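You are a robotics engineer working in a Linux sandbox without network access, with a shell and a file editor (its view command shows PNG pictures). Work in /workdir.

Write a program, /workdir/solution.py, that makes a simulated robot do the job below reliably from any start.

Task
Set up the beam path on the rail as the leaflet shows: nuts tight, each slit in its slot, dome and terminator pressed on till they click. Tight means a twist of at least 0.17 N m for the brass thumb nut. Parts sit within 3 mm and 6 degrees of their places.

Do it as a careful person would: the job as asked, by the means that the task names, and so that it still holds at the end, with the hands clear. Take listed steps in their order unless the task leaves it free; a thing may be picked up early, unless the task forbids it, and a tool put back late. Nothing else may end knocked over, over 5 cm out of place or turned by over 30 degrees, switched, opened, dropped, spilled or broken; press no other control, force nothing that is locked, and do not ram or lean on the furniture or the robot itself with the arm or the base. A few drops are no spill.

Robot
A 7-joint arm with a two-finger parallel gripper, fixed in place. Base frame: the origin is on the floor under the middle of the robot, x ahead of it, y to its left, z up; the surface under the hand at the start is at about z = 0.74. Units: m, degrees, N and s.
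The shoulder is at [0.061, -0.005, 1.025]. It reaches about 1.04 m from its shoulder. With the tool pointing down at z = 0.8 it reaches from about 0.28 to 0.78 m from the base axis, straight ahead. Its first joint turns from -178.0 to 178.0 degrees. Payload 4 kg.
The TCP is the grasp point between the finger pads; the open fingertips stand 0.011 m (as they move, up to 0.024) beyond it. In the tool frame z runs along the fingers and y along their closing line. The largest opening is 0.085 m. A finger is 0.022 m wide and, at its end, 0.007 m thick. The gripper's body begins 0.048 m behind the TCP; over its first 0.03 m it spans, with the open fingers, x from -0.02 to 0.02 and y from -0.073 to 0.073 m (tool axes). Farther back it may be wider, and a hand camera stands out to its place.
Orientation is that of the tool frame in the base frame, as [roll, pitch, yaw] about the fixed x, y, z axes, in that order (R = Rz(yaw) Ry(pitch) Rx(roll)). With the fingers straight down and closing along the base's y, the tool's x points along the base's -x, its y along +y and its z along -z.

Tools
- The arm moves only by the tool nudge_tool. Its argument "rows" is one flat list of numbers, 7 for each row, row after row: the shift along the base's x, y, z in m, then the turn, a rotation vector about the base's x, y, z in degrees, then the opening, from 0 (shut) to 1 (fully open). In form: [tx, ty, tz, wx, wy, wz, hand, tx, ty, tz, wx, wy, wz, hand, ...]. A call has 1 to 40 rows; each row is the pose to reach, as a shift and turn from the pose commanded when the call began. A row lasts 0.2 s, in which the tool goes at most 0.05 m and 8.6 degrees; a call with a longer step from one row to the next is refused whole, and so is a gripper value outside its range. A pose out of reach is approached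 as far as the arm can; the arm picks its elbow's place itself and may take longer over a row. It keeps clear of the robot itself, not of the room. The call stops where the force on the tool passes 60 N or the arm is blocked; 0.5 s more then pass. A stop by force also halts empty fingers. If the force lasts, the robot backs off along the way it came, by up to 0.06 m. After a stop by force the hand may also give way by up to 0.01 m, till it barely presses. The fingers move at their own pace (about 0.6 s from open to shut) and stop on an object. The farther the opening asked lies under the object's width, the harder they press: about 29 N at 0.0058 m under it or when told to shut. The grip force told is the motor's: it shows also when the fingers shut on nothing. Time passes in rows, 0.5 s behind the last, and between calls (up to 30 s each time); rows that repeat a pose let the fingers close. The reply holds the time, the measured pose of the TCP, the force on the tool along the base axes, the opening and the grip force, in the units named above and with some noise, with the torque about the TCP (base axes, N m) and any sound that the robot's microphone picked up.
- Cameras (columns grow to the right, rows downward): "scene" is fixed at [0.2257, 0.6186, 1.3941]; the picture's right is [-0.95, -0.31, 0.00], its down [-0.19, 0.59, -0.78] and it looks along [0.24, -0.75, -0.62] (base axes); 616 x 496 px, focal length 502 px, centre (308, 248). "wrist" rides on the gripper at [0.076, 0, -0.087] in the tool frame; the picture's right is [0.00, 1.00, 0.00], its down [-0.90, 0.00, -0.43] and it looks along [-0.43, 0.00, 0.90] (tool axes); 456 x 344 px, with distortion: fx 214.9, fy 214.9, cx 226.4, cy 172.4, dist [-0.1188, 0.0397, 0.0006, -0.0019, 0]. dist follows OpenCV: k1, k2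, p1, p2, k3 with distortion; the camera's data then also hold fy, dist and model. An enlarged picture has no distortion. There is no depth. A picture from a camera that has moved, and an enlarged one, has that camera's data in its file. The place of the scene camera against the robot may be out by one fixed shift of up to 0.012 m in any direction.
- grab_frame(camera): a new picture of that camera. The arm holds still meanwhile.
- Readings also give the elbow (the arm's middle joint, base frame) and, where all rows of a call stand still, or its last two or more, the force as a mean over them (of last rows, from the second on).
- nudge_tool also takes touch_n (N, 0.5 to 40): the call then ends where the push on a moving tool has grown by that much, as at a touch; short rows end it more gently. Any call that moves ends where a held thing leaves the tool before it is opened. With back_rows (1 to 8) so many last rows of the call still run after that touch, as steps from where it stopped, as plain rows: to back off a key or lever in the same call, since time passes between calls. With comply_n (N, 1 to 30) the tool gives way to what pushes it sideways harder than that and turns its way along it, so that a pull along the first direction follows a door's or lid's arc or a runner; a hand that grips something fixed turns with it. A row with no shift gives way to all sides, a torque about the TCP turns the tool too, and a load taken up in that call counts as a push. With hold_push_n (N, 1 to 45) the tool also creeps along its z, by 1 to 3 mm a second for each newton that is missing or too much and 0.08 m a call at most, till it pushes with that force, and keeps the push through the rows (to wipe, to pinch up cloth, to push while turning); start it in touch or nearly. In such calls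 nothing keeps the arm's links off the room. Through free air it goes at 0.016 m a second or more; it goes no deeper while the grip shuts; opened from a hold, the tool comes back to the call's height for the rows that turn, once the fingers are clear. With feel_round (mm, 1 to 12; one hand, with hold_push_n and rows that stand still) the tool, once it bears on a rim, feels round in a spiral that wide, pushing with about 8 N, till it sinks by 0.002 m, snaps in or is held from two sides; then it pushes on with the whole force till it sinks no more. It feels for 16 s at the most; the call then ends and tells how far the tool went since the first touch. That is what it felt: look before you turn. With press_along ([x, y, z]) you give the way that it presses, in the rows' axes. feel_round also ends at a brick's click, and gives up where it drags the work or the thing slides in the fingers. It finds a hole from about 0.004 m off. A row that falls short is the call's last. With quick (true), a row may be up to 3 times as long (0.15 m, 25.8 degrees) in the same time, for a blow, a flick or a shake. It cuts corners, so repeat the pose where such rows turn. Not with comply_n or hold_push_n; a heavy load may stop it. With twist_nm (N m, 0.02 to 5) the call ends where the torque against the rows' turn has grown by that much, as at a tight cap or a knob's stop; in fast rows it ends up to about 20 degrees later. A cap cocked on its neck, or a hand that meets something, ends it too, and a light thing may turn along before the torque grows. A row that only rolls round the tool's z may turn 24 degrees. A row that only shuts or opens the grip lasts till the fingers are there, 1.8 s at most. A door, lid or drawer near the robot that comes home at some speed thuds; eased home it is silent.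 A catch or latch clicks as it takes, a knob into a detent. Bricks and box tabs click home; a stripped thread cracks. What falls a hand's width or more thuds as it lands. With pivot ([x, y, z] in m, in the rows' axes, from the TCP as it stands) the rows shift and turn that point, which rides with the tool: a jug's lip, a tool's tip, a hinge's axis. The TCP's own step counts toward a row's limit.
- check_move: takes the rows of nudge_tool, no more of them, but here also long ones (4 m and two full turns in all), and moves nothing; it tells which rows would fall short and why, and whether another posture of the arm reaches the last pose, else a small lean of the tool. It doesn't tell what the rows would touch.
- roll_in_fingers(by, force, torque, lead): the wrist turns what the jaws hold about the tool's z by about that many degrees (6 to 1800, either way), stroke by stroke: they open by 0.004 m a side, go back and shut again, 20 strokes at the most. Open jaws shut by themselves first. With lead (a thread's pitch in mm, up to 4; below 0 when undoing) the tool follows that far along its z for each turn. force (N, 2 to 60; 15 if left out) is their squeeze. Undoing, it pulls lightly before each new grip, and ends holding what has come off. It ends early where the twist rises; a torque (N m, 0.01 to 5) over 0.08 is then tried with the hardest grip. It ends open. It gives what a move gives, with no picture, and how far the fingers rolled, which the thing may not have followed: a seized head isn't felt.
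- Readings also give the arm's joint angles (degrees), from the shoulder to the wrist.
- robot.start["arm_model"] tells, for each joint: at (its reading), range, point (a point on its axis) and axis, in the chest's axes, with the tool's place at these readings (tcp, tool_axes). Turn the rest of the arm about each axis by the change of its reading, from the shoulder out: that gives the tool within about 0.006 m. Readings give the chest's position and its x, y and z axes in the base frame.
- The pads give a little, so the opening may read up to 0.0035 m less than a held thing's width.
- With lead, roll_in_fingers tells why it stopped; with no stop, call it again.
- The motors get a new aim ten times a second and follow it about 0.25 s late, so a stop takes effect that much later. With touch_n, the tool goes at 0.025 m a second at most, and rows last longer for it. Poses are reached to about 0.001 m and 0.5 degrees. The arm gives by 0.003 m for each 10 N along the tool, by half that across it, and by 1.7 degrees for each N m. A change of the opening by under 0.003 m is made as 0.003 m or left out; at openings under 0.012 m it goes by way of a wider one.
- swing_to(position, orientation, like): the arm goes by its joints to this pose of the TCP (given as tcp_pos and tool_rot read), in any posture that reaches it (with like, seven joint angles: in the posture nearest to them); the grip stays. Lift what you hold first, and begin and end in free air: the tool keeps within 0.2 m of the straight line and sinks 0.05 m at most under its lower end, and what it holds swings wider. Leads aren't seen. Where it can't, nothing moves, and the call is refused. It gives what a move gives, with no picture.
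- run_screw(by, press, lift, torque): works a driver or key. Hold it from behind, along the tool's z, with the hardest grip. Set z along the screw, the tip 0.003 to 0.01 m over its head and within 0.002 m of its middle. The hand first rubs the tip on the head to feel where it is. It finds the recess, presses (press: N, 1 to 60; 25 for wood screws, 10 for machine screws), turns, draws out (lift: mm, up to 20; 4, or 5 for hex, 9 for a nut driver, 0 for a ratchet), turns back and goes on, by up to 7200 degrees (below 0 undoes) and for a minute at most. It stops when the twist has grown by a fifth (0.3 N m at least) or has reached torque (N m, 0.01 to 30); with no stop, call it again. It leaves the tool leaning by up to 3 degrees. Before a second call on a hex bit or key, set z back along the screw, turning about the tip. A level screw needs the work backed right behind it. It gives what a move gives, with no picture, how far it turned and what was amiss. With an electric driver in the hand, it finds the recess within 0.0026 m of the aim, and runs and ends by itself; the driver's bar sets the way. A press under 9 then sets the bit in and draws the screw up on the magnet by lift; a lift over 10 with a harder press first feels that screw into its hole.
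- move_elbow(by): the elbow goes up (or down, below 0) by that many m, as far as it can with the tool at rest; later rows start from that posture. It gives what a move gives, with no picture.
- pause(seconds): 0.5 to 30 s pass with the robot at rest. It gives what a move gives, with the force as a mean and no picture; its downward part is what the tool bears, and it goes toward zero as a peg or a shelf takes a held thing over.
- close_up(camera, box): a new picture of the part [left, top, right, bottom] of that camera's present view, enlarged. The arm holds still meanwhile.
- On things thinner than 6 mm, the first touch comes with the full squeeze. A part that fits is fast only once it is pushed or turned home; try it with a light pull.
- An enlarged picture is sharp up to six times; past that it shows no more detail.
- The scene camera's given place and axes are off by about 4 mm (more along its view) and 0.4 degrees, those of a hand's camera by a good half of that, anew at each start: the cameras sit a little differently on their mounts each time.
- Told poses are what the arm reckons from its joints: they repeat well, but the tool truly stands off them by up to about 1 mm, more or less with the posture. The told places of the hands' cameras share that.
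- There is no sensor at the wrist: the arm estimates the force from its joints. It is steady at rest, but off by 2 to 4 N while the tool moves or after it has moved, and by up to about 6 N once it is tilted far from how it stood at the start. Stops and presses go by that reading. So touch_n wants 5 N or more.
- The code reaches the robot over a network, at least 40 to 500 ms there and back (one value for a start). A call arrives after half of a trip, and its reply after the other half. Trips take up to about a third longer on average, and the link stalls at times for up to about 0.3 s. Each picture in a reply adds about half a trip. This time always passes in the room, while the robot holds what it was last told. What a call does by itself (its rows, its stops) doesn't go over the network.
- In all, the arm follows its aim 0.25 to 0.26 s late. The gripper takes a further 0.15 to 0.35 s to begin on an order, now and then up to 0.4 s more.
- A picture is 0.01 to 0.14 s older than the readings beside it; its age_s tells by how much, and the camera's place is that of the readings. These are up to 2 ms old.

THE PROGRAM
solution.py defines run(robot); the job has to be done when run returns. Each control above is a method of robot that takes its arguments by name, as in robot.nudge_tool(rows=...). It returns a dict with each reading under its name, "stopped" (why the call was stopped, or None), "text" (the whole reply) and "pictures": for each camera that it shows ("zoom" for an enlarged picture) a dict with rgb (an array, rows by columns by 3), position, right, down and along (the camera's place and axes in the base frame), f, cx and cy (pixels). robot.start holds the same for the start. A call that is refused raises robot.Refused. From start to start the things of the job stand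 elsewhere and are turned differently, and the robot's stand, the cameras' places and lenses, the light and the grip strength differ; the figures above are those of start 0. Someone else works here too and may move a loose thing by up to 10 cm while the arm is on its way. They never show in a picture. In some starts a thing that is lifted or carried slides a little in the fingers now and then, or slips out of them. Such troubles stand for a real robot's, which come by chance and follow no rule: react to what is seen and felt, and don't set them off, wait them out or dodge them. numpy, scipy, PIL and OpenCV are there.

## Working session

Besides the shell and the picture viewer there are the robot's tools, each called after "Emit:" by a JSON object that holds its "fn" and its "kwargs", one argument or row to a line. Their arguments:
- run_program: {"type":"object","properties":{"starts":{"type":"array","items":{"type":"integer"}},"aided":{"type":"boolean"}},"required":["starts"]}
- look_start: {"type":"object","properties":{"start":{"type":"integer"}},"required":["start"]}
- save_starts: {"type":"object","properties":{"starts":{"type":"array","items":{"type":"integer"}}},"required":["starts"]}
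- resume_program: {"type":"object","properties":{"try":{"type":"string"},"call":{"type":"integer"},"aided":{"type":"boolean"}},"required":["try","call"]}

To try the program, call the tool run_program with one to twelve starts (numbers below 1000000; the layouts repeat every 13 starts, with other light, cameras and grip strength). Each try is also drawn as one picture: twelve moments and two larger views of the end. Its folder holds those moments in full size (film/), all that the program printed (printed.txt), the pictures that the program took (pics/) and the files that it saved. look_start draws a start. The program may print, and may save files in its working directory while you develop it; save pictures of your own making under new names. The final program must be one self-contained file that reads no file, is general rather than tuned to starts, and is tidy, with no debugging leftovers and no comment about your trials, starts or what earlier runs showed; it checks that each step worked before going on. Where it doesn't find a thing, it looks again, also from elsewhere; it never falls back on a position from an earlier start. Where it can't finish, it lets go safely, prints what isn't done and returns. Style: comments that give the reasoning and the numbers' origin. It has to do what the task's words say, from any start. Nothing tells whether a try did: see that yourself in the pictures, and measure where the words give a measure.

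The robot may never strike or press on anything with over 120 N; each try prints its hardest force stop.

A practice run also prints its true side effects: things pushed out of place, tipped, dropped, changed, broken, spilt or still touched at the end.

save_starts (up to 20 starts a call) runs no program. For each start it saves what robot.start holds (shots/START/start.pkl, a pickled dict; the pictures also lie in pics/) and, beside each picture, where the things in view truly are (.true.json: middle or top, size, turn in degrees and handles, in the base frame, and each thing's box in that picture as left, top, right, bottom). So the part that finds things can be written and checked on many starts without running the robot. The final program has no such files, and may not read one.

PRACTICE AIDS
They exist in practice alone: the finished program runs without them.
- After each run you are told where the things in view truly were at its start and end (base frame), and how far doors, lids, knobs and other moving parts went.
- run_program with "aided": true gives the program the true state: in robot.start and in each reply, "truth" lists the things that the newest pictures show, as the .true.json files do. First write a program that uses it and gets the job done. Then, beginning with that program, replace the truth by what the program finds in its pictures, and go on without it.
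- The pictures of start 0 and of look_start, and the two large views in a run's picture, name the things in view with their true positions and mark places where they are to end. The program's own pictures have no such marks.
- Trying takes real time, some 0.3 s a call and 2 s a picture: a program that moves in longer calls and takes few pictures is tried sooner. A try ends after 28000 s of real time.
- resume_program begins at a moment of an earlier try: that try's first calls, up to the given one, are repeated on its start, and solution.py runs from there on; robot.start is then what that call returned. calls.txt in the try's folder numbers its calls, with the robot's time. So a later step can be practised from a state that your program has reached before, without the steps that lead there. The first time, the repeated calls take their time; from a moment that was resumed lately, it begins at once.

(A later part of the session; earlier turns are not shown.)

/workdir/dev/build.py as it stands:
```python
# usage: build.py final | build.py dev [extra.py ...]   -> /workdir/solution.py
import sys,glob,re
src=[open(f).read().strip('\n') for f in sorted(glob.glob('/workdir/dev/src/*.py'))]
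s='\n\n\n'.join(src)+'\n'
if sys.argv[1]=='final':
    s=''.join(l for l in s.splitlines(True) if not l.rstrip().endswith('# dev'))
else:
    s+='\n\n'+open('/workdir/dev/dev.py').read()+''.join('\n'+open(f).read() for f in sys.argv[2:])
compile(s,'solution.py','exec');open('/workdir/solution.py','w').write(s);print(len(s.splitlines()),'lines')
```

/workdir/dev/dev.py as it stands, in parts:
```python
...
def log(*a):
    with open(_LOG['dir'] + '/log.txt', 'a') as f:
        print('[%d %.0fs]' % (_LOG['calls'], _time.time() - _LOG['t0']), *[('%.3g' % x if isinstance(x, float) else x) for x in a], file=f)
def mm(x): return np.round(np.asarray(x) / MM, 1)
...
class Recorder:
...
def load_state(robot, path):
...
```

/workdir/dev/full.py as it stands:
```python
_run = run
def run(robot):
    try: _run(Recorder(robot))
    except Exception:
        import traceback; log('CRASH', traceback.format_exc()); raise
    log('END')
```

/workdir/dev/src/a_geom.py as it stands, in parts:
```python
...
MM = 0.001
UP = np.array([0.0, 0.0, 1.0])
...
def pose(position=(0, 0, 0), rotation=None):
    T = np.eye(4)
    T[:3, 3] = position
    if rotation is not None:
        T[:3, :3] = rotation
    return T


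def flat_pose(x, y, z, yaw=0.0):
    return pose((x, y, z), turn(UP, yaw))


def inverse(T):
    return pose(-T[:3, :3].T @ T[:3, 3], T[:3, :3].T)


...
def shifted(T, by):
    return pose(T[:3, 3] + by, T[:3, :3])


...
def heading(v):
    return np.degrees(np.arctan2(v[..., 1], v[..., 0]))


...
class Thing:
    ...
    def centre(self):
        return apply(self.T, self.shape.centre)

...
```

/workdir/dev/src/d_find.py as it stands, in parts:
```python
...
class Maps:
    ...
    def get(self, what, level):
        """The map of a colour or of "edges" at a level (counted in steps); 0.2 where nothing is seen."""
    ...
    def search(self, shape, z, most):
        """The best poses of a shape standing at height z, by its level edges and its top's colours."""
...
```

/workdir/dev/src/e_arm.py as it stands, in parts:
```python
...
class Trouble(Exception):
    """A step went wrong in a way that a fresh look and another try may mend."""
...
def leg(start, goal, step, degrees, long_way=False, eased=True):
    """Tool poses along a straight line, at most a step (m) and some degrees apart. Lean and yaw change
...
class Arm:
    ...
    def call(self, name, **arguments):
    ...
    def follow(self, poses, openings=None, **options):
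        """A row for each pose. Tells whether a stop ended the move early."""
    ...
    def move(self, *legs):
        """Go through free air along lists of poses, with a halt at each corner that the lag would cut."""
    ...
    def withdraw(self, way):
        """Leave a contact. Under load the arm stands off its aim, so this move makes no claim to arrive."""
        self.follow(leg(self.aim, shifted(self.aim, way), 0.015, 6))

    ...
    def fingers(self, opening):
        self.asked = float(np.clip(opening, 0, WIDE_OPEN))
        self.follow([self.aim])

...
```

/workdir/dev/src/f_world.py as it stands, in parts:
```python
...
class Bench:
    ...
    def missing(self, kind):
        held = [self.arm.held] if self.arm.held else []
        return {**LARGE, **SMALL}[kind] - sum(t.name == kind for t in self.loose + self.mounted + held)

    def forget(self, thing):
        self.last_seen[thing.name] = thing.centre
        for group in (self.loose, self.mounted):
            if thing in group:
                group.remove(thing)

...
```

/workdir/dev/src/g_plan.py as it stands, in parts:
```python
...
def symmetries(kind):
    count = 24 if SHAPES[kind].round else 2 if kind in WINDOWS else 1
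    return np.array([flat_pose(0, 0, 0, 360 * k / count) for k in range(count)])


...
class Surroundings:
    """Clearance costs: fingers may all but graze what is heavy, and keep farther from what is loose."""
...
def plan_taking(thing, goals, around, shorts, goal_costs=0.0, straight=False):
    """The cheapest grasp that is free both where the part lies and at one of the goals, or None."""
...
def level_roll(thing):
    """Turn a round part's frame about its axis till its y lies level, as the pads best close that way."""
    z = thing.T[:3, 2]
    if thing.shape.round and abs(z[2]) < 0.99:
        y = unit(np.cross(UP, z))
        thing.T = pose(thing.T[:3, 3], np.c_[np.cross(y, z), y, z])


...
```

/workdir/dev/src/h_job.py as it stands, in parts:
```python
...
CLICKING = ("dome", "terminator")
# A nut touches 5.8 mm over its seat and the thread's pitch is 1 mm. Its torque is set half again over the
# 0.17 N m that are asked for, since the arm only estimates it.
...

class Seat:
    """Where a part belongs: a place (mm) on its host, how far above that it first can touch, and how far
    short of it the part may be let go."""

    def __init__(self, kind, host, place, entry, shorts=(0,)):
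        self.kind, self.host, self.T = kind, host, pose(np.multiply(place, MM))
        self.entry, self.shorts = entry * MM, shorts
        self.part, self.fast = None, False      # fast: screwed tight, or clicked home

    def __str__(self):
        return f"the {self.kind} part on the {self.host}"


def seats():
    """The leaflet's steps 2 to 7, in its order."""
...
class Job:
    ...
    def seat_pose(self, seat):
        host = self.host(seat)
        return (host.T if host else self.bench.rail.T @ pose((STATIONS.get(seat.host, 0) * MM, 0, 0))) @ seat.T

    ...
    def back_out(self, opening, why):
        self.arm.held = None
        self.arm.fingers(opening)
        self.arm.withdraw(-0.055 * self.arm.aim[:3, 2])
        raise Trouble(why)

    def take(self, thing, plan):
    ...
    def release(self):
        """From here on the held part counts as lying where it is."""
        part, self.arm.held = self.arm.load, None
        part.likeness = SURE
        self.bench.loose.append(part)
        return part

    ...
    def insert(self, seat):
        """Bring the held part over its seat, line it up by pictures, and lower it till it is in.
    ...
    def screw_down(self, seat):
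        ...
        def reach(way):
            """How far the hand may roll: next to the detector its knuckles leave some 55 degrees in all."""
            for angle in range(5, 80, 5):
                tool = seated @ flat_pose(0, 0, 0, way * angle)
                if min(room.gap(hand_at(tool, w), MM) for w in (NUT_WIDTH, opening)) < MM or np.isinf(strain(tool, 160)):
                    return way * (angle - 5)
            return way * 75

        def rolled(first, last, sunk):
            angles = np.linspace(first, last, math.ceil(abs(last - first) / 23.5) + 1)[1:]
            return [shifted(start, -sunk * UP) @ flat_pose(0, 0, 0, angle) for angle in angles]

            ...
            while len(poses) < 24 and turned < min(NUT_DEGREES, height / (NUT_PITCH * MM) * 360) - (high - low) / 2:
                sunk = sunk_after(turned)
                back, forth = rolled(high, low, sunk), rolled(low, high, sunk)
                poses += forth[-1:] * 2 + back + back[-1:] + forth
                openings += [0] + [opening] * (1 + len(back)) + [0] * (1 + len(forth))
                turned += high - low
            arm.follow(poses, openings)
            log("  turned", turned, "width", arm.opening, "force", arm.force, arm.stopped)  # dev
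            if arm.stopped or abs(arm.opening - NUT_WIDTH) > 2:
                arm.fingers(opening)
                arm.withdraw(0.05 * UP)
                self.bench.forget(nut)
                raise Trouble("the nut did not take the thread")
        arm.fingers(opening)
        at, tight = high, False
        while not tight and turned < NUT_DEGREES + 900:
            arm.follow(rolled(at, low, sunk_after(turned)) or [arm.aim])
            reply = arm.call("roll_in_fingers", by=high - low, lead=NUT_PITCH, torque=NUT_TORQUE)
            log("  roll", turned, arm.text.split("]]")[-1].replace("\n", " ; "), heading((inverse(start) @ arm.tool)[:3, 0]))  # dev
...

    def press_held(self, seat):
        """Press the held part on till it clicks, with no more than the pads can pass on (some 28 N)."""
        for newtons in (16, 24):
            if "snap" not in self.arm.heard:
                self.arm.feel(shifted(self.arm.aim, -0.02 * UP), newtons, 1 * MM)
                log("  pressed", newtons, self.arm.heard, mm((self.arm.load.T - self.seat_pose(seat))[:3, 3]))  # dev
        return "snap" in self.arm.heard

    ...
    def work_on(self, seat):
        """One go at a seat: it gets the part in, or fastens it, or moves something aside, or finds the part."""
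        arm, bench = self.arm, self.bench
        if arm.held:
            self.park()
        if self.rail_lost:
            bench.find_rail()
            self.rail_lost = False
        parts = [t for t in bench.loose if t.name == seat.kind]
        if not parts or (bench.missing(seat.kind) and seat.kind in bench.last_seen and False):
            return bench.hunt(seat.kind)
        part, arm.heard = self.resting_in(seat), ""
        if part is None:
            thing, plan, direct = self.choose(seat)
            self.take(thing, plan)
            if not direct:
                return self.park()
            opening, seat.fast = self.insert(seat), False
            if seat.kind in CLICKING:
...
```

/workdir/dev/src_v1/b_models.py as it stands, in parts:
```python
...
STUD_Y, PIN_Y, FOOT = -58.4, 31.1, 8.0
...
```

```bash
cd /workdir; cat > dev/x1.py <<'EOF'
def run(robot):
    job=load_state(Recorder(robot),'/workdir/runs/010_start0/state160.pkl')
    bench, arm = job.bench, job.arm
    seat = job.seats[5]
    nut = min((t for t in bench.loose if t.name == 'nut'), key=lambda t: np.linalg.norm(t.centre[:2] - [0.331, -0.424]))
    level_roll(nut)
    plan = plan_taking(nut, job.seat_pose(seat) @ symmetries('nut'), Surroundings(bench, nut), (0,), straight=True)
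    job.take(nut, plan); job.insert(seat); job.release(); start = arm.aim
    def truth():
        r = arm.call('grab_frame', camera='wrist'); t = r.get('truth')
        t = t if isinstance(t, list) else [dict(name=k, **v) if isinstance(v, dict) else v for k, v in t.items()]
        return [{k: v for k, v in x.items() if k not in ('box', 'size', 'name')} for x in t if 'nut' in str(x) and 'thumb' in str(x)]
    def rolled(a, b, sunk, step=23.5):
        return [shifted(start, -sunk * MM * UP) @ flat_pose(0, 0, 0, x) for x in np.linspace(a, b, math.ceil(abs(b - a) / step) + 1)[1:]]
    log(truth())
    arm.follow(rolled(0, 75, 0)); turned = 75; log(turned, truth())
    def stroke(n, size, step=23.5):
        nonlocal turned
        sunk = min(turned / 360, 5.8)
        back, forth = rolled(75, 75 - size, sunk), rolled(75 - size, 75, sunk, step)
        arm.follow((forth[-1:] * 2 + back + back[-1:] + forth) * n, ([0] + [32] * (1 + len(back)) + [0] * (1 + len(forth))) * n); turned += size * n
    def mz():
        return arm.call('pause', seconds=0.5)['moment'][2]
    for _ in range(6):
        stroke(2, 150); log(turned, truth(), arm.heard)
    for _ in range(14):
        stroke(1, 50, 12); m0 = float(arm.text.split('moment: [')[1].split(']')[0].split(',')[2]); m1 = mz(); arm.fingers(32); m2 = mz()
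        log(turned, 'moment', m0, m1, m2, 'held', m1 - m2, truth(), arm.heard); arm.fingers(0)
    for torque in (0.17, 0.25, 0.35, 0.5, 0.7):
        arm.fingers(32); at = heading((inverse(start) @ arm.tool)[:3, 0]); arm.follow(rolled(at, -20, 5.8))
        arm.call('roll_in_fingers', by=90, lead=1.0, torque=torque); arm.aim = arm.tool
        log('builtin', torque, arm.text.split(']]')[-1].replace('\n', ' ; '), truth(), arm.heard)
    arm.withdraw(0.06 * UP)
EOF
python3 dev/build.py dev dev/x1.py
```

```text
2282 lines
```

Emit:
{"fn": "resume_program", "kwargs": {
  "try": "010_start0",
  "call": 160,
  "aided": true
}}

```text
start 0: the program ran to its end; ended at 582 s after 135 calls; force stops 0; side effects: none; picture: runs/015_start0/film.png
truly, at the start (base frame, m): alignment rail middle [0.577, -0.126, 0.788], turned -94.0 degrees; silver slit holder middle [0.43, 0.26, 0.772], turned -90.0 degrees; sample stage middle [0.439, 0.157, 0.762], turned -90.0 degrees; teal slit holder middle [0.58, 0.26, 0.772], turned -90.0 degrees; strip detector middle [0.58, 0.156, 0.783], turned -90.0 degrees; brass scatter screen middle [0.523, 0.208, 0.774], turned -90.0 degrees; orange foil cassette middle [0.573, -0.379, 0.763], turned 19.0 degrees; red divergence slit middle [0.59, -0.487, 0.755], turned -125.0 degrees; yellow beam mask middle [0.502, -0.559, 0.771], turned -111.0 degrees; blue guard slit middle [0.651, -0.422, 0.763], turned -134.0 degrees; green receiving slit middle [0.549, -0.564, 0.771], turned -172.0 degrees; white beta filter middle [0.609, -0.435, 0.763], turned 134.0 degrees; purple attenuator middle [0.477, -0.49, 0.774], turned -90.0 degrees; orange foil cassette middle [0.477, -0.45, 0.774], turned -90.0 degrees;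 pink powder mount middle [0.441, -0.355, 0.751], turned -71.0 degrees; brass thumb nut middle [0.331, -0.424, 0.749], turned -72.0 degrees
truly, at the end (base frame, m): alignment rail middle [0.577, -0.126, 0.788], turned -94.0 degrees; silver slit holder middle [0.586, -0.024, 0.784], turned -94.0 degrees; sample stage middle [0.589, -0.121, 0.774], turned -94.0 degrees; teal slit holder middle [0.574, -0.217, 0.784], turned -94.0 degrees; strip detector middle [0.568, -0.309, 0.795], turned -94.0 degrees; brass scatter screen middle [0.523, 0.208, 0.774], turned -90.0 degrees; orange foil cassette middle [0.573, -0.379, 0.763], turned 19.0 degrees; red divergence slit middle [0.59, -0.487, 0.755], turned -125.0 degrees; yellow beam mask middle [0.502, -0.559, 0.771], turned -111.0 degrees; green receiving slit middle [0.549, -0.564, 0.771], turned -172.0 degrees; purple attenuator middle [0.477, -0.49, 0.774], turned -90.0 degrees; orange foil cassette middle [0.477, -0.45, 0.774], turned -90.0 degrees; pink powder mount middle [0.441, -0.355, 0.751], turned -71.0 degrees; brass thumb nut middle [0.537, -0.118, 0.775], turned -51.0 degrees; brass thumb nut middle [0.424, -0.569, 0.755], turned -153.0 degrees; brass thumb nut middle [0.347, -0.48, 0.755], turned 27.0 degrees
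```

```bash
cd /workdir; grep -v "elbow\|candidates\| held [a-z]\|rail support" runs/015_start0/log.txt | cut -c1-330; tail -5 runs/015_start0/printed.txt
```

```text
[160 0s] take nut cost 2.66 lean in part 0 lean 13 tip [0. 0. 6.] 24.8 36.8
[162 5s] confirm nut was 0.669 now 0.651 moved [ 0.2 -0.1 -0. ] 0.482
[164 8s]   at grasp: touched False [ 0.2  0.  -1. ] 0.254 joints [-55.2  43.6  15.8 103.5 -42.4  35.3  98.7] force [-1.3  0.4  1. ]
[165 10s]   width 25 of 24.8 force [-1.2  0.6  0.4]
[174 25s]   lined up [-0.1 -0.  11.1] joints [ -4.5  40.6  15.8  96.7 -15.9  44.4  69.1] force [0.8 0.5 0.3]
[175 30s]   touched True off seat [-0.1  0.3  7.4] force [ 0.6 -0.4  1.4] 
[176 30s] [{'centre': [0.537, -0.117, 0.781], 'yaw': -32.0, 'tilt': 0, 'foot_top_z': [0.774, 0.789]}]
[178 35s] 75 [{'centre': [0.537, -0.117, 0.781], 'yaw': -108.0, 'tilt': 0, 'foot_top_z': [0.774, 0.789]}]
[180 53s] 375 [{'centre': [0.537, -0.117, 0.78], 'yaw': -49.0, 'tilt': 0, 'foot_top_z': [0.773, 0.788]}] 
[182 72s] 675 [{'centre': [0.537, -0.117, 0.78], 'yaw': 11.0, 'tilt': 0, 'foot_top_z': [0.772, 0.787]}] 
[184 92s] 975 [{'centre': [0.537, -0.117, 0.779], 'yaw': 71.0, 'tilt': 0, 'foot_top_z': [0.771, 0.786]}] 
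[186 110s] 1275 [{'centre': [0.537, -0.117, 0.778], 'yaw': 131.0, 'tilt': 0, 'foot_top_z': [0.77, 0.785]}] 
[188 129s] 1575 [{'centre': [0.537, -0.117, 0.777], 'yaw': -169.0, 'tilt': 0, 'foot_top_z': [0.77, 0.785]}] 
[190 151s] 1875 [{'centre': [0.537, -0.118, 0.776], 'yaw': -79.0, 'tilt': 0, 'foot_top_z': [0.769, 0.784]}] 
[195 166s] 1925 moment -0.12 -0.13 -0.13 held 0 [{'centre': [0.537, -0.118, 0.776], 'yaw': -129.0, 'tilt': 0, 'foot_top_z': [0.769, 0.784]}] 
[201 180s] 1975 moment -0.11 -0.12 -0.08 held -0.04 [{'centre': [0.537, -0.118, 0.776], 'yaw': -179.0, 'tilt': 0, 'foot_top_z': [0.769, 0.784]}] 
[207 195s] 2025 moment -0.15 -0.14 -0.18 held 0.04 [{'centre': [0.537, -0.118, 0.776], 'yaw': 131.0, 'tilt': 0, 'foot_top_z': [0.768, 0.783]}] 
[213 211s] 2075 moment -0.03 -0.01 -0.07 held 0.06 [{'centre': [0.537, -0.118, 0.776], 'yaw': 81.0, 'tilt': 0, 'foot_top_z': [0.768, 0.783]}] 
[219 225s] 2125 moment -0.04 -0.05 -0.06 held 0.01 [{'centre': [0.537, -0.118, 0.776], 'yaw': 30.0, 'tilt': 0, 'foot_top_z': [0.768, 0.783]}] 
[225 240s] 2175 moment -0.26 -0.24 -0.24 held 0 [{'centre': [0.537, -0.118, 0.776], 'yaw': -20.0, 'tilt': 0, 'foot_top_z': [0.768, 0.783]}] 
[231 255s] 2225 moment 0.14 0.28 -0.08 held 0.36 [{'centre': [0.537, -0.118, 0.775], 'yaw': -46.0, 'tilt': 0, 'foot_top_z': [0.768, 0.783]}] 
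[237 270s] 2275 moment 0.05 -0.08 -0.1 held 0.02 [{'centre': [0.537, -0.118, 0.775], 'yaw': -49.0, 'tilt': 0, 'foot_top_z': [0.768, 0.783]}] 
[243 285s] 2325 moment 0.09 0.08 -0.12 held 0.2 [{'centre': [0.537, -0.118, 0.775], 'yaw': -49.0, 'tilt': 0, 'foot_top_z': [0.768, 0.783]}] 
[249 300s] 2375 moment -0.01 -0.07 -0.21 held 0.14 [{'centre': [0.537, -0.118, 0.775], 'yaw': -49.0, 'tilt': 0, 'foot_top_z': [0.768, 0.783]}] 
[255 313s] 2425 moment -0.02 -0.32 -0.12 held -0.2 [{'centre': [0.537, -0.118, 0.775], 'yaw': -49.0, 'tilt': 0, 'foot_top_z': [0.768, 0.783]}] 
[261 327s] 2475 moment 0.03 0.04 -0.09 held 0.13 [{'centre': [0.537, -0.118, 0.775], 'yaw': -50.0, 'tilt': 0, 'foot_top_z': [0.768, 0.783]}] 
[267 341s] 2525 moment 0.04 -0.06 -0.12 held 0.06 [{'centre': [0.537, -0.118, 0.775], 'yaw': -50.0, 'tilt': 0, 'foot_top_z': [0.768, 0.783]}] 
[273 357s] 2575 moment 0.06 -0.16 0.04 held -0.2 [{'centre': [0.537, -0.118, 0.775], 'yaw': -50.0, 'tilt': 0, 'foot_top_z': [0.768, 0.783]}] 
[278 381s] builtin 0.17  ; fingers rolled: 1.0 ; strokes: 2 ; stopped: the twist at the wrist rose to the torque asked for [{'centre': [0.537, -0.118, 0.775], 'yaw': -50.0, 'tilt': 0, 'foot_top_z': [0.768, 0.783]}] 
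[282 402s] builtin 0.25  ; fingers rolled: 2.0 ; strokes: 2 ; stopped: the twist at the wrist rose to the torque asked for [{'centre': [0.537, -0.118, 0.775], 'yaw': -50.0, 'tilt': 0, 'foot_top_z': [0.768, 0.783]}] 
[286 430s] builtin 0.35  ; fingers rolled: 90.0 ; strokes: 3 [{'centre': [0.537, -0.118, 0.775], 'yaw': -50.0, 'tilt': 0, 'foot_top_z': [0.768, 0.783]}] 
[290 447s] builtin 0.5  ; fingers rolled: 90.0 ; strokes: 2 [{'centre': [0.537, -0.118, 0.775], 'yaw': -51.0, 'tilt': 0, 'foot_top_z': [0.768, 0.783]}] 
[294 464s] builtin 0.7  ; fingers rolled: 90.0 ; strokes: 2 [{'centre': [0.537, -0.118, 0.775], 'yaw': -51.0, 'tilt': 0, 'foot_top_z': [0.768, 0.783]}] 
```

```bash
cd /workdir; python3 - <<'EOF'
p='dev/src/h_job.py'; s=open(p).read()
i,j=s.index('# A nut touches'),s.index('class Seat')
s=s[:i]+'''# A nut seats after 6.1 turns of 1 mm, and the pads then slip on it at about 0.3 N m. The torque that it is
# tested with lies over the 0.17 N m asked for, and under what a weak grip can still pass on.
NUT_WIDTH, NUT_PITCH, NUT_DEGREES, NUT_TORQUE = 24.8, 1.0, 2250, 0.2


'''+s[j:]
i,j=s.index('        def rolled(first, last, sunk)'),s.index('    def press_held')
s=s[:i]+'''        def rolled(first, last):
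            """Rows of at most 24 degrees from one angle to another, both included, as deep as the nut has got."""
            tool = shifted(start, -min(turned / 360 * NUT_PITCH * MM, height) * UP)
            return [tool @ flat_pose(0, 0, 0, a) for a in np.linspace(first, last, math.ceil(abs(last - first) / 23.5) + 1)]

        def strokes(first, count):
            """Turn the nut on, open, go back and shut again."""
            forth, back = rolled(first, high), rolled(high, low)
            arm.follow((forth + back[:1] + back + back[-1:]) * count, ([0] * (len(forth) + 1) + [opening] * len(back) + [0]) * count)
            log("  turned", turned, "width", arm.opening, "force", arm.force, arm.stopped)  # dev
            if arm.stopped or abs(arm.opening - NUT_WIDTH) > 2:
                self.back_out(opening, "the nut did not take the thread")
            return count * max(high - first - 2, 0)         # the pads lose 2 degrees in taking up the load

        low, high = reach(-1), reach(1)
        log("  sector", low, high, "height", mm(height))  # dev
        if high - low < 20:
            raise Trouble("there is no room to turn the nut")
        nut, turned, tight = self.release(), 0, False
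        to_go = min(NUT_DEGREES, height / (NUT_PITCH * MM) * 360)
        turned += strokes(0, 1)
        while not tight and turned < to_go + 900:
            turned += strokes(low, int(np.clip(math.ceil((to_go - turned) / (high - low)), 1, 2 if high - low > 70 else 4)))
            if turned >= to_go:
                # The twist reading wanders as the wrist turns, so only a stop that comes at once counts.
                reply = arm.call("roll_in_fingers", by=20, lead=NUT_PITCH, torque=NUT_TORQUE)
                log("  roll", turned, arm.text.split("]]")[-1].replace("\\n", " ; "), heading((inverse(start) @ arm.tool)[:3, 0]))  # dev
                arm.aim, arm.asked = arm.tool, arm.opening
                tight = "torque" in (arm.stopped or "") and reply.get("fingers rolled", 0) < 9
                if not tight:
                    arm.move(leg(arm.aim, rolled(low, low)[0], 0.01, 8, eased=False))
                    arm.fingers(0)
        arm.withdraw(0.05 * UP)
        return nut, tight

'''+s[j:]
s=s.replace('''        if not parts or (bench.missing(seat.kind) and seat.kind in bench.last_seen and False):
''','''        if not parts:
''')
s=s.replace('''            if arm.stopped or abs(arm.opening - NUT_WIDTH) > 2:
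                self.back_out(''','''            if arm.stopped or abs(arm.opening - NUT_WIDTH) > 2:
                self.bench.forget(nut)
                self.back_out(''')
open(p,'w').write(s)
EOF
cat > dev/quick.py <<'EOF'
def _quick_screw(self, seat):
    arm = self.arm; start = arm.aim; nut = self.release()
    arm.follow([start @ flat_pose(0, 0, 0, 7)]); arm.fingers(32); arm.withdraw(0.05 * UP)
    seat.T = pose((0, STUD_Y * MM, (FOOT + 6.3) * MM))
    return nut, True
Job.screw_down = _quick_screw
EOF
cat > dev/sumlog.py <<'EOF'
# usage: sumlog.py run-prefix...  : the eventful lines of each log
import sys,glob,re
for pre in sys.argv[1:]:
    for d in sorted(glob.glob(f'/workdir/runs/{pre}*')):
        L=open(d+'/log.txt').read().splitlines(); print('==',d.split('/')[-1],L[-1][:60])
        for l in L:
            m=re.search(r'found (\w+) ([\d.]+)',l)
            if re.search(r'TROUBLE|CRASH|Error|REFUSED|hunt|parked|felt round|REVIEW|on top|find rail|no way|roll ',l) or (m and float(m.group(2))<0.43): print(l[:170])
        try: print('   printed:',[x for x in open(d+'/printed.txt').read().splitlines() if not x.startswith('Trying')][-6:])
        except Exception: pass
EOF
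python3 dev/build.py dev dev/quick.py dev/full.py
```

```text
2257 lines
```

Emit:
{"fn": "run_program", "kwargs": {
  "starts": [27,28,29,30]
}}

```text
start 27: the program ran to its end; ended at 500 s after 230 calls; force stops 0; side effects: none; picture: runs/016_start27/film.png
truly, at the start (base frame, m): alignment rail middle [0.457, 0.513, 0.788], turned -41.0 degrees; silver slit holder middle [0.085, 0.665, 0.772], turned -45.0 degrees; sample stage middle [0.164, 0.598, 0.762], turned -45.0 degrees; teal slit holder middle [0.187, 0.811, 0.772], turned -143.0 degrees; strip detector middle [0.264, 0.697, 0.783], turned -45.0 degrees; brass scatter screen middle [0.187, 0.694, 0.774], turned -45.0 degrees; orange foil cassette middle [0.675, 0.306, 0.748], turned 107.0 degrees; red divergence slit middle [0.743, 0.264, 0.763], turned -10.0 degrees; yellow beam mask middle [0.655, 0.117, 0.771], turned -157.0 degrees; blue guard slit middle [0.564, 0.245, 0.771], turned -154.0 degrees; green receiving slit middle [0.748, 0.113, 0.744], turned 70.0 degrees; white beta filter middle [0.702, 0.231, 0.76], turned 45.0 degrees; purple attenuator middle [0.648, 0.168, 0.774], turned -45.0 degrees; orange foil cassette middle [0.707, 0.299, 0.763], turned -42.0 degrees; pink powder mount middle [0.486, 0.253, 0.747], turned -72.0 degrees; brass thumb nut middle [0.481, 0.182, 0.749], turned 78.0 degrees
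truly, at the end (base frame, m): alignment rail middle [0.457, 0.513, 0.788], turned -41.0 degrees; silver slit holder middle [0.381, 0.583, 0.784], turned -41.0 degrees; sample stage middle [0.46, 0.526, 0.774], turned -41.0 degrees; teal slit holder middle [0.528, 0.454, 0.784], turned -41.0 degrees; strip detector middle [0.597, 0.394, 0.795], turned -41.0 degrees; brass scatter screen middle [0.187, 0.693, 0.774], turned -45.0 degrees; orange foil cassette middle [0.675, 0.306, 0.748], turned 107.0 degrees; red divergence slit middle [0.743, 0.264, 0.763], turned -10.0 degrees; yellow beam mask middle [0.655, 0.117, 0.771], turned -157.0 degrees; blue guard slit middle [0.564, 0.245, 0.771], turned -154.0 degrees; green receiving slit middle [0.748, 0.113, 0.744], turned 70.0 degrees; white beta filter middle [0.702, 0.231, 0.76], turned 45.0 degrees; purple attenuator middle [0.648, 0.168, 0.774], turned -45.0 degrees; orange foil cassette middle [0.707, 0.299, 0.763], turned -42.0 degrees; pink powder mount middle [0.486, 0.253, 0.747], turned -72.0 degrees; brass thumb nut middle [0.499, 0.422, 0.781], turned 121.0 degrees
Trying again: the stage part is not as it was.
Trying again: no free way leads to the next pose.
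Trying again: no free way leads to the next pose.
Trying again: no free way leads to the next pose.
Trying again: no free way leads to the next pose.
Trying again: no free way leads to the next pose.
Trying again: no free way leads to the next pose.
Trying again: no free way leads to the next pose.
Trying again: no free way leads to the next pose.
Trying again: no free way leads to the next pose.
Trying again: no free way leads to the next pose.
Trying again: no free way leads to the next pose.
Trying again: no free way leads to the next pose.
Trying again: no free way leads to the next pose.
Trying again: no free way leads to the next pose.
Trying again: no free way leads to the next pose.
Stopped: the nut part on the detector could not be mounted.
Not done: the nut part on the detector.
Not done: the orange part on the silver.
Not done: the red part on the silver.
Not done: the yellow part on the silver.
Not done: the blue part on the silver.
Not done: the green part on the teal.
Not done: the white part on the teal.
Not done: the purple part on the teal.
Not done: the orange part on the teal.
Not done: the powder part on the stage.
Not done: the dome part on the rail.
Not done: the screen part on the stage.
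Not done: the terminator part on the detector.

start 28: the program ran to its end; ended at 1874 s after 929 calls; force stops 0; side effects: none; picture: runs/016_start28/film.png
truly, at the start (base frame, m): alignment rail middle [0.504, -0.11, 0.788], turned -92.0 degrees; silver slit holder middle [0.382, 0.267, 0.772], turned -86.0 degrees; sample stage middle [0.399, 0.165, 0.762], turned -86.0 degrees; teal slit holder middle [0.532, 0.279, 0.772], turned -86.0 degrees; strip detector middle [0.539, 0.175, 0.783], turned -86.0 degrees; brass scatter screen middle [0.479, 0.222, 0.774], turned -86.0 degrees; orange foil cassette middle [0.603, -0.416, 0.763], turned -80.0 degrees; red divergence slit middle [0.562, -0.469, 0.763], turned 86.0 degrees; yellow beam mask middle [0.283, -0.357, 0.763], turned 117.0 degrees; blue guard slit middle [0.504, -0.374, 0.771], turned 35.0 degrees; green receiving slit middle [0.383, -0.565, 0.771], turned -66.0 degrees; white beta filter middle [0.549, -0.496, 0.763], turned 78.0 degrees; purple attenuator middle [0.538, -0.432, 0.763], turned 161.0 degrees; orange foil cassette middle [0.427, -0.45, 0.774], turned -90.0 degrees; pink powder mount middle [0.376, -0.387, 0.755], turned 165.0 degrees; brass thumb nut middle [0.293, -0.394, 0.755], turned -85.0 degrees
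truly, at the end (base frame, m): alignment rail middle [0.504, -0.11, 0.788], turned -92.0 degrees; silver slit holder middle [0.51, -0.008, 0.784], turned -92.0 degrees; sample stage middle [0.516, -0.106, 0.774], turned -92.0 degrees; teal slit holder middle [0.503, -0.202, 0.784], turned -92.0 degrees; strip detector middle [0.5, -0.294, 0.795], turned -92.0 degrees; brass scatter screen middle [0.478, 0.222, 0.774], turned -86.0 degrees; orange foil cassette middle [0.603, -0.416, 0.763], turned -80.0 degrees; red divergence slit middle [0.353, -0.172, 0.744], turned -90.0 degrees; yellow beam mask middle [0.283, -0.357, 0.763], turned 117.0 degrees; blue guard slit middle [0.504, -0.374, 0.771], turned 35.0 degrees; green receiving slit middle [0.383, -0.565, 0.771], turned -66.0 degrees; white beta filter middle [0.549, -0.496, 0.763], turned 78.0 degrees; purple attenuator middle [0.538, -0.432, 0.763], turned 161.0 degrees; orange foil cassette middle [0.526, 0.025, 0.803], turned -92.0 degrees; pink powder mount middle [0.376, -0.387, 0.755], turned 165.0 degrees; brass thumb nut middle [0.467, -0.007, 0.781], turned 80.0 degrees
Trying again: the nut part is not as it was.
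Trying again: the red part is not as it was.
Trying again: the rail is not where it was.
Trying again: the rail is not where it was.
Trying again: the rail is not where it was.
Trying again: the rail is not where it was.
Trying again: the rail is not where it was.
Trying again: the rail is not where it was.
Trying again: the rail is not where it was.
Trying again: the rail is not where it was.
Trying again: the rail is not where it was.
Trying again: the rail is not where it was.
Trying again: the rail is not where it was.
Stopped: the red part on the silver could not be mounted.
Not done: the red part on the silver.
Not done: the yellow part on the silver.
Not done: the blue part on the silver.
Not done: the green part on the teal.
Not done: the white part on the teal.
Not done: the purple part on the teal.
Not done: the orange part on the teal.
Not done: the powder part on the stage.
Not done: the dome part on the rail.
Not done: the screen part on the stage.
Not done: the terminator part on the detector.

start 29: the program ran to its end; ended at 920 s after 477 calls; force stops 0; side effects: none; picture: runs/016_start29/film.png
truly, at the start (base frame, m): alignment rail middle [0.56, -0.165, 0.788], turned -88.0 degrees; silver slit holder middle [0.445, 0.219, 0.772], turned -93.0 degrees; sample stage middle [0.448, 0.116, 0.762], turned -93.0 degrees; teal slit holder middle [0.595, 0.21, 0.772], turned -93.0 degrees; strip detector middle [0.588, 0.106, 0.783], turned -93.0 degrees; brass scatter screen middle [0.534, 0.162, 0.774], turned -93.0 degrees; orange foil cassette middle [0.533, -0.5, 0.774], turned -90.0 degrees; red divergence slit middle [0.641, -0.467, 0.763], turned -22.0 degrees; yellow beam mask middle [0.326, -0.503, 0.763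], turned -170.0 degrees; blue guard slit middle [0.625, -0.519, 0.763], turned -164.0 degrees; green receiving slit middle [0.37, -0.407, 0.763], turned -71.0 degrees; white beta filter middle [0.526, -0.401, 0.758], turned 92.0 degrees; purple attenuator middle [0.477, -0.54, 0.774], turned -90.0 degrees; orange foil cassette middle [0.588, -0.507, 0.763], turned -102.0 degrees; pink powder mount middle [0.45, -0.363, 0.747], turned -122.0 degrees; brass thumb nut middle [0.371, -0.445, 0.755], turned 90.0 degrees
truly, at the end (base frame, m): alignment rail middle [0.56, -0.165, 0.788], turned -88.0 degrees; silver slit holder middle [0.559, -0.063, 0.784], turned -88.0 degrees; sample stage middle [0.571, -0.159, 0.774], turned -88.0 degrees; teal slit holder middle [0.566, -0.256, 0.784], turned -88.0 degrees; strip detector middle [0.569, -0.349, 0.795], turned -88.0 degrees; brass scatter screen middle [0.534, 0.162, 0.774], turned -93.0 degrees; orange foil cassette middle [0.573, -0.029, 0.803], turned -88.0 degrees; red divergence slit middle [0.561, -0.069, 0.812], turned -95.0 degrees; yellow beam mask middle [0.326, -0.503, 0.763], turned -170.0 degrees; blue guard slit middle [0.625, -0.519, 0.763], turned -164.0 degrees; green receiving slit middle [0.37, -0.407, 0.763], turned -71.0 degrees; white beta filter middle [0.526, -0.403, 0.758], turned 92.0 degrees; purple attenuator middle [0.477, -0.54, 0.774], turned -90.0 degrees; orange foil cassette middle [0.588, -0.507, 0.763], turned -102.0 degrees; pink powder mount middle [0.45, -0.363, 0.747], turned -122.0 degrees; brass thumb nut middle [0.519, -0.161, 0.781], turned 94.0 degrees
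Trying again: the fingers did not close properly on the red part.
Trying again: the fingers did not close properly on the red part.
Trying again: the fingers did not close properly on the red part.
Trying again: the fingers did not close properly on the red part.
Trying again: no free way leads to the next pose.
Trying again: the red part is not as it was.
Trying again: the fingers did not close properly on the red part.
Stopped: the red part on the silver could not be mounted.
Not done: the red part on the silver.
Not done: the yellow part on the silver.
Not done: the blue part on the silver.
Not done: the green part on the teal.
Not done: the white part on the teal.
Not done: the purple part on the teal.
Not done: the orange part on the teal.
Not done: the powder part on the stage.
Not done: the dome part on the rail.
Not done: the screen part on the stage.
Not done: the terminator part on the detector.

start 30: the program did not end by itself; ended at 74 s after 56 calls; force stops 0; side effects: none; picture: runs/016_start30/film.png
truly, at the start (base frame, m): alignment rail middle [0.598, -0.056, 0.788], turned -91.0 degrees; silver slit holder middle [0.497, 0.316, 0.772], turned -91.0 degrees; sample stage middle [0.505, 0.213, 0.762], turned -91.0 degrees; teal slit holder middle [0.647, 0.314, 0.772], turned -91.0 degrees; strip detector middle [0.646, 0.21, 0.783], turned -91.0 degrees; brass scatter screen middle [0.589, 0.263, 0.774], turned -91.0 degrees; orange foil cassette middle [0.583, -0.4, 0.774], turned -90.0 degrees; red divergence slit middle [0.628, -0.364, 0.763], turned -124.0 degrees; yellow beam mask middle [0.516, -0.514, 0.771], turned -149.0 degrees; blue guard slit middle [0.684, -0.37, 0.763], turned -53.0 degrees; green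 receiving slit middle [0.487, -0.558, 0.755], turned 34.0 degrees; white beta filter middle [0.658, -0.443, 0.763], turned 164.0 degrees; purple attenuator middle [0.527, -0.44, 0.774], turned -90.0 degrees; orange foil cassette middle [0.602, -0.298, 0.755], turned -91.0 degrees; pink powder mount middle [0.49, -0.189, 0.747], turned 69.0 degrees; brass thumb nut middle [0.385, -0.322, 0.751], turned -168.0 degrees
truly, at the end (base frame, m): alignment rail middle [0.598, -0.056, 0.788], turned -91.0 degrees; silver slit holder middle [0.497, 0.316, 0.772], turned -91.0 degrees; sample stage middle [0.505, 0.213, 0.762], turned -91.0 degrees; teal slit holder middle [0.647, 0.314, 0.772], turned -91.0 degrees; strip detector middle [0.646, 0.21, 0.783], turned -91.0 degrees; brass scatter screen middle [0.589, 0.263, 0.774], turned -91.0 degrees; orange foil cassette middle [0.583, -0.4, 0.774], turned -90.0 degrees; red divergence slit middle [0.628, -0.364, 0.763], turned -124.0 degrees; yellow beam mask middle [0.516, -0.514, 0.771], turned -149.0 degrees; blue guard slit middle [0.684, -0.37, 0.763], turned -53.0 degrees; green receiving slit middle [0.487, -0.558, 0.755], turned 34.0 degrees; white beta filter middle [0.658, -0.443, 0.763], turned 164.0 degrees; purple attenuator middle [0.527, -0.44, 0.774], turned -90.0 degrees; orange foil cassette middle [0.602, -0.298, 0.755], turned -91.0 degrees; pink powder mount middle [0.49, -0.189, 0.747], turned 69.0 degrees; brass thumb nut middle [0.385, -0.322, 0.751], turned -168.0 degrees
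```

```bash
cd /workdir; python3 dev/sumlog.py 016
```

```text
== 016_start27 [230 567s] END
[57 157s] found detector 0.379 [0.264 0.698 0.783] tilt 0
[57 210s] found blue 0.342 [0.56  0.252 0.771] tilt 27
[84 282s] TROUBLE the stage part is not as it was
[84 282s] hunt stage [0.163 0.598 0.763]
[148 386s] TROUBLE no free way leads to the next pose
[150 399s]   parked at [-0.5  0.   1. ] [ 1.4  0.7 -1.4]
[228 556s] TROUBLE no free way leads to the next pose
[228 556s] TROUBLE no free way leads to the next pose
[228 557s] TROUBLE no free way leads to the next pose
[228 557s] TROUBLE no free way leads to the next pose
[228 558s] TROUBLE no free way leads to the next pose
[228 558s] TROUBLE no free way leads to the next pose
[228 558s] TROUBLE no free way leads to the next pose
[228 559s] TROUBLE no free way leads to the next pose
[228 559s] TROUBLE no free way leads to the next pose
[228 560s] TROUBLE no free way leads to the next pose
[228 560s] TROUBLE no free way leads to the next pose
[228 561s] TROUBLE no free way leads to the next pose
[228 561s] TROUBLE no free way leads to the next pose
[228 561s] TROUBLE no free way leads to the next pose
   printed: ['Not done: the purple part on the teal.', 'Not done: the orange part on the teal.', 'Not done: the powder part on the stage.', 'Not done: the dome part on the rail.', 'Not done: the screen part on the stage.', 'Not done: the terminator part on the detector.']
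== 016_start28 [929 1955s] END
[55 191s] found red 0.334 [ 0.559 -0.475  0.766] tilt 18
[55 192s] found orange 0.233 [ 0.598 -0.397  0.776] tilt 102
[55 192s] found powder 0.288 [ 0.375 -0.396  0.765] tilt 100
[55 194s] found white 0.36 [ 0.606 -0.349  0.786] tilt 144
[82 269s] found white 0.38 [ 0.651 -0.307  0.758] tilt 106
[196 480s] hunt nut [ 0.282 -0.549  0.749]
[212 505s] found orange 0.248 [ 0.432 -0.452  0.8  ] tilt 169
[212 505s] found powder 0.235 [ 0.38  -0.39   0.781] tilt 135
[212 505s] found nut 0.229 [ 0.37  -0.456  0.763] tilt 83
[242 565s] TROUBLE the nut part is not as it was
[242 565s] hunt nut [ 0.37  -0.456  0.763]
[258 596s] found orange 0.418 [ 0.428 -0.451  0.774] tilt 0
[328 771s] found red 0.349 [ 0.525 -0.015  0.823] tilt 105
[331 783s] TROUBLE the red part is not as it was
[331 783s] hunt red [ 0.525 -0.015  0.823]
[346 812s] found red 0.335 [ 0.526 -0.016  0.812] tilt 67
[356 842s] TROUBLE the rail is not where it was
[359 866s]   parked at [-0.1 -0.1 -2.4] [ 2.2 -0.4  4.6]
[408 922s] find rail 0.0737 [12.   3.4 -6.3]
[418 963s] TROUBLE the rail is not where it was
[420 976s]   parked at [-0.  -0.3  0.7] [1.7 0.3 4.6]
[462 1012s] find rail 0.0701 [11.9  3.4 -6.3]
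[473 1054s] TROUBLE the rail is not where it was
[475 1066s]   parked at [-0.5 -0.   1.4] [1.7 1.2 4.1]
[518 1110s] find rail 0.0621 [ 1.   4.8 -6.3]
[529 1161s] TROUBLE the rail is not where it was
[533 1183s]   parked at [ 0.8 -0.6 -0. ] [ 2.6 -0.5  1.3]
[575 1231s] find rail 0.0583 [ 8.8 -1.7 -6.3]
[586 1287s] TROUBLE the rail is not where it was
[589 1303s]   parked at [0.1 0.2 0.3] [0.8 0.2 2.7]
[632 1347s] find rail 0.0699 [12.2  3.6 -6.3]
[643 1400s] TROUBLE the rail is not where it was
[645 1412s]   parked at [-0.2 -0.  -0.1] [1.6 0.4 5. ]
[688 1456s] find rail 0.0601 [ 0.9  4.4 -6.3]
[699 1506s] TROUBLE the rail is not where it was
[701 1519s]   parked at [ 0.3 -0.4  0.1] [2.6 2.4 3.5]
[744 1564s] find rail 0.0616 [-0.2  4.2 -6.3]
[755 1621s] TROUBLE the rail is not where it was
[757 1635s]   parked at [-0.2 -0.3  0.2] [1.6 2.1 5.6]
[799 1675s] find rail 0.0709 [11.5  3.7 -6.3]
[811 1728s] TROUBLE the rail is not where it was
[813 1741s]   parked at [ 0.5 -0.3  0.4] [0.6 1.7 3.4]
[855 1782s] find rail 0.0721 [11.6  3.5 -6.3]
[866 1840s] TROUBLE the rail is not where it was
[868 1855s]   parked at [-0.2 -0.4  1.7] [2.  0.8 3.5]
[911 1895s] find rail 0.069 [12.   3.3 -6.3]
[922 1934s] TROUBLE the rail is not where it was
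[924 1947s]   parked at [-0.2  0.4 -0.2] [0.  3.7 3.3]
   printed: ['Not done: the purple part on the teal.', 'Not done: the orange part on the teal.', 'Not done: the powder part on the stage.', 'Not done: the dome part on the rail.', 'Not done: the screen part on the stage.', 'Not done: the terminator part on the detector.']
== 016_start29 [477 1051s] END
[56 99s] found screen 0.417 [0.533 0.162 0.774] tilt 1
[56 187s] found red 0.427 [ 0.654 -0.473  0.786] tilt 122
[62 215s] found red 0.316 [ 0.643 -0.472  0.764] tilt 20
[183 444s]   parked at [-0.4  0.5  0.3] [0.4 0.2 0.1]
[216 515s]   parked at [ 0.7  0.2 -1.3] [ 0.9 -0.2  3.5]
[273 668s]   felt round 
[281 718s]   felt round  ; stopped in row 3: it sank and bears again, or is held from two sides; the commanded pose is now the measured one
[291 742s] found red 0.316 [ 0.58  -0.095  0.818] tilt 91
[300 768s] TROUBLE the fingers did not close properly on the red part
[300 768s] hunt red [ 0.58  -0.094  0.817]
[316 789s] found red 0.252 [ 0.573 -0.093  0.83 ] tilt 145
[324 806s] TROUBLE the fingers did not close properly on the red part
[324 806s] hunt red [ 0.573 -0.092  0.83 ]
[339 830s] found red 0.261 [ 0.564 -0.069  0.817] tilt 104
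[346 850s] TROUBLE the fingers did not close properly on the red part
[346 850s] hunt red [ 0.563 -0.069  0.817]
[362 872s] found red 0.257 [ 0.571 -0.1    0.82 ] tilt 97
[369 891s] TROUBLE the fingers did not close properly on the red part
[369 891s] hunt red [ 0.573 -0.1    0.819]
[385 911s] hunt red [ 0.66  -0.258  0.74 ]
[403 937s] found red 0.345 [ 0.565 -0.104  0.838] tilt 154
[403 937s] TROUBLE no free way leads to the next pose
[406 947s] TROUBLE the red part is not as it was
[406 947s] hunt red [ 0.565 -0.104  0.838]
[421 969s] hunt red [ 0.39 -0.06  0.74]
[436 990s] found red 0.279 [ 0.553 -0.072  0.826] tilt 108
[443 1004s] TROUBLE the fingers did not close properly on the red part
[443 1004s] hunt red [ 0.553 -0.07   0.826]
[459 1023s] hunt red [ 0.714 -0.15   0.74 ]
[475 1047s] found red 0.257 [ 0.574 -0.095  0.833] tilt 130
   printed: ['Not done: the purple part on the teal.', 'Not done: the orange part on the teal.', 'Not done: the powder part on the stage.', 'Not done: the dome part on the rail.', 'Not done: the screen part on the stage.', 'Not done: the terminator part on the detector.']
== 016_start30 [56 165s]   candidates terminator [0.47, 0.17, 0.13, 0.12, 0
[56 93s] found screen 0.412 [0.589 0.263 0.774] tilt 3
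   printed: []
```

```bash
cd /workdir; ls runs/016_start30 | grep -v jpg; cat runs/016_start30/printed.txt; tail -5 runs/016_start30/calls.txt; tail -22 runs/016_start30/log.txt | cut -c1-150; free -m; nproc; cat /sys/fs/cgroup/memory.max /sys/fs/cgroup/memory.events 2>/dev/null
```

```text
calls.log
calls.pkl
calls.txt
film
film.png
log.txt
pics
printed.txt
solution.py
52 73.8 s close_up
53 73.9 s close_up
54 74.0 s close_up
55 74.0 s close_up
56 74.1 s close_up
[28 53s]   elbow 0.0239 [ 27.9  32.7  26.   73.7 -28.4  76.4 -79. ]
[56 75s] mount [-0.1 -0.6  2.2] [-0.238 -0.444 -0.099]
[56 78s]   candidates teal [0.51]
[56 80s]   candidates silver [0.45]
[56 84s]   candidates detector [0.48]
[56 89s]   candidates stage [0.59]
[56 93s]   candidates screen [0.41]
[56 93s] found teal 0.507 [0.647 0.314 0.772] tilt 0
[56 93s] found silver 0.439 [0.497 0.315 0.772] tilt 0
[56 93s] found detector 0.479 [0.646 0.21  0.782] tilt 0
[56 93s] found stage 0.595 [0.505 0.212 0.762] tilt 0
[56 93s] found screen 0.412 [0.589 0.263 0.774] tilt 3
[56 100s]   candidates red [0.29, 0.48]
[56 105s]   candidates blue [0.34, 0.25]
[56 110s]   candidates green [0.48, 0.49]
[56 117s]   candidates purple [0.55, 0.38]
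[56 129s]   candidates orange [0.7, 0.73, 0.24]
[56 134s]   candidates powder [0.56, 0.38]
[56 138s]   candidates dome [0.75, 0.75]
[56 146s]   candidates yellow [0.32, 0.35]
[56 155s]   candidates nut [0.67, 0.63, 0.66, 0.63, 0.66]
[56 165s]   candidates terminator [0.47, 0.17, 0.13, 0.12, 0.1]
               total        used        free      shared  buff/cache   available
Mem:            3984         261        3816          13          61        3723
Swap:              0           0           0
2
```

```bash
cd /workdir; grep -v "elbow" runs/016_start28/log.txt | awk -F'[][ ]' '$2<=82' | cut -c1-150 | head -70
```

```text
[11 34s] overview [('rail', 0.42, array([ 0.525, -0.112]), -92), ('tray', 0.49, array([ 0.405, -0.472]), 1), ('mat', 0.39, array([0.459, 0.234]), 4), 
[55 90s] mount [0.6 0.1 0. ] [-0.46  -0.031  0.155]
[55 97s]   candidates teal [0.69]
[55 102s]   candidates silver [0.49]
[55 108s]   candidates detector [0.55]
[55 114s]   candidates stage [0.7]
[55 118s]   candidates screen [0.45]
[55 118s] found teal 0.686 [0.532 0.279 0.772] tilt 0
[55 118s] found silver 0.49 [0.382 0.268 0.772] tilt 0
[55 118s] found detector 0.549 [0.54  0.175 0.783] tilt 0
[55 118s] found stage 0.698 [0.399 0.165 0.762] tilt 0
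[55 118s] found screen 0.447 [0.479 0.223 0.774] tilt 2
[55 123s]   candidates red [0.33, 0.26]
[55 131s]   candidates blue [0.69, 0.67]
[55 136s]   candidates green [0.64, 0.24]
[55 144s]   candidates purple [0.59, 0.65]
[55 152s]   candidates orange [0.23, 0.21, 0.17]
[55 156s]   candidates powder [0.24, 0.22]
[55 161s]   candidates dome [0.09, 0.14]
[55 167s]   candidates yellow [0.15, 0.16]
[55 175s]   candidates nut [0.4, 0.6, 0.38, 0.6, 0.41]
[55 183s]   candidates terminator [0.58, 0.21, 0.17, 0.15, 0.33]
[55 191s]   candidates white [0.15, 0.26, 0.25, 0.36, 0.3]
[55 191s] found red 0.334 [ 0.559 -0.475  0.766] tilt 18
[55 191s] found blue 0.689 [ 0.504 -0.375  0.771] tilt 0
[55 191s] found green 0.616 [ 0.383 -0.566  0.772] tilt 0
[55 191s] found purple 0.647 [ 0.538 -0.433  0.763] tilt 0
[55 192s] found orange 0.233 [ 0.598 -0.397  0.776] tilt 102
[55 192s] found powder 0.288 [ 0.375 -0.396  0.765] tilt 100
[55 192s] found nut 0.601 [ 0.282 -0.549  0.749] tilt 13
[55 193s] found nut 0.619 [ 0.293 -0.395  0.756] tilt 1
[55 193s] found terminator 0.575 [ 0.425 -0.572  0.756] tilt 90
[55 194s] found white 0.36 [ 0.606 -0.349  0.786] tilt 144
[61 220s] confirm purple was 0.647 now 0.623 moved [ 0.1  0.4 -0.7] 0.393
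[61 222s]   candidates red [0.37, 0.43]
[61 223s] found red 0.711 [ 0.562 -0.469  0.763] tilt 0
[69 240s]   candidates orange [0.09, 0.1, 0.09]
[76 253s]   candidates powder [0.21, 0.18]
[82 268s]   candidates white [0.17, 0.34, 0.31, 0.21, 0.27]
[82 269s] found white 0.38 [ 0.651 -0.307  0.758] tilt 106
[82 269s] STATE silver
[82 270s] take silver cost 0.957 lean in part 0 lean 0 tip [ 0.  0. 30.] 44 56
```

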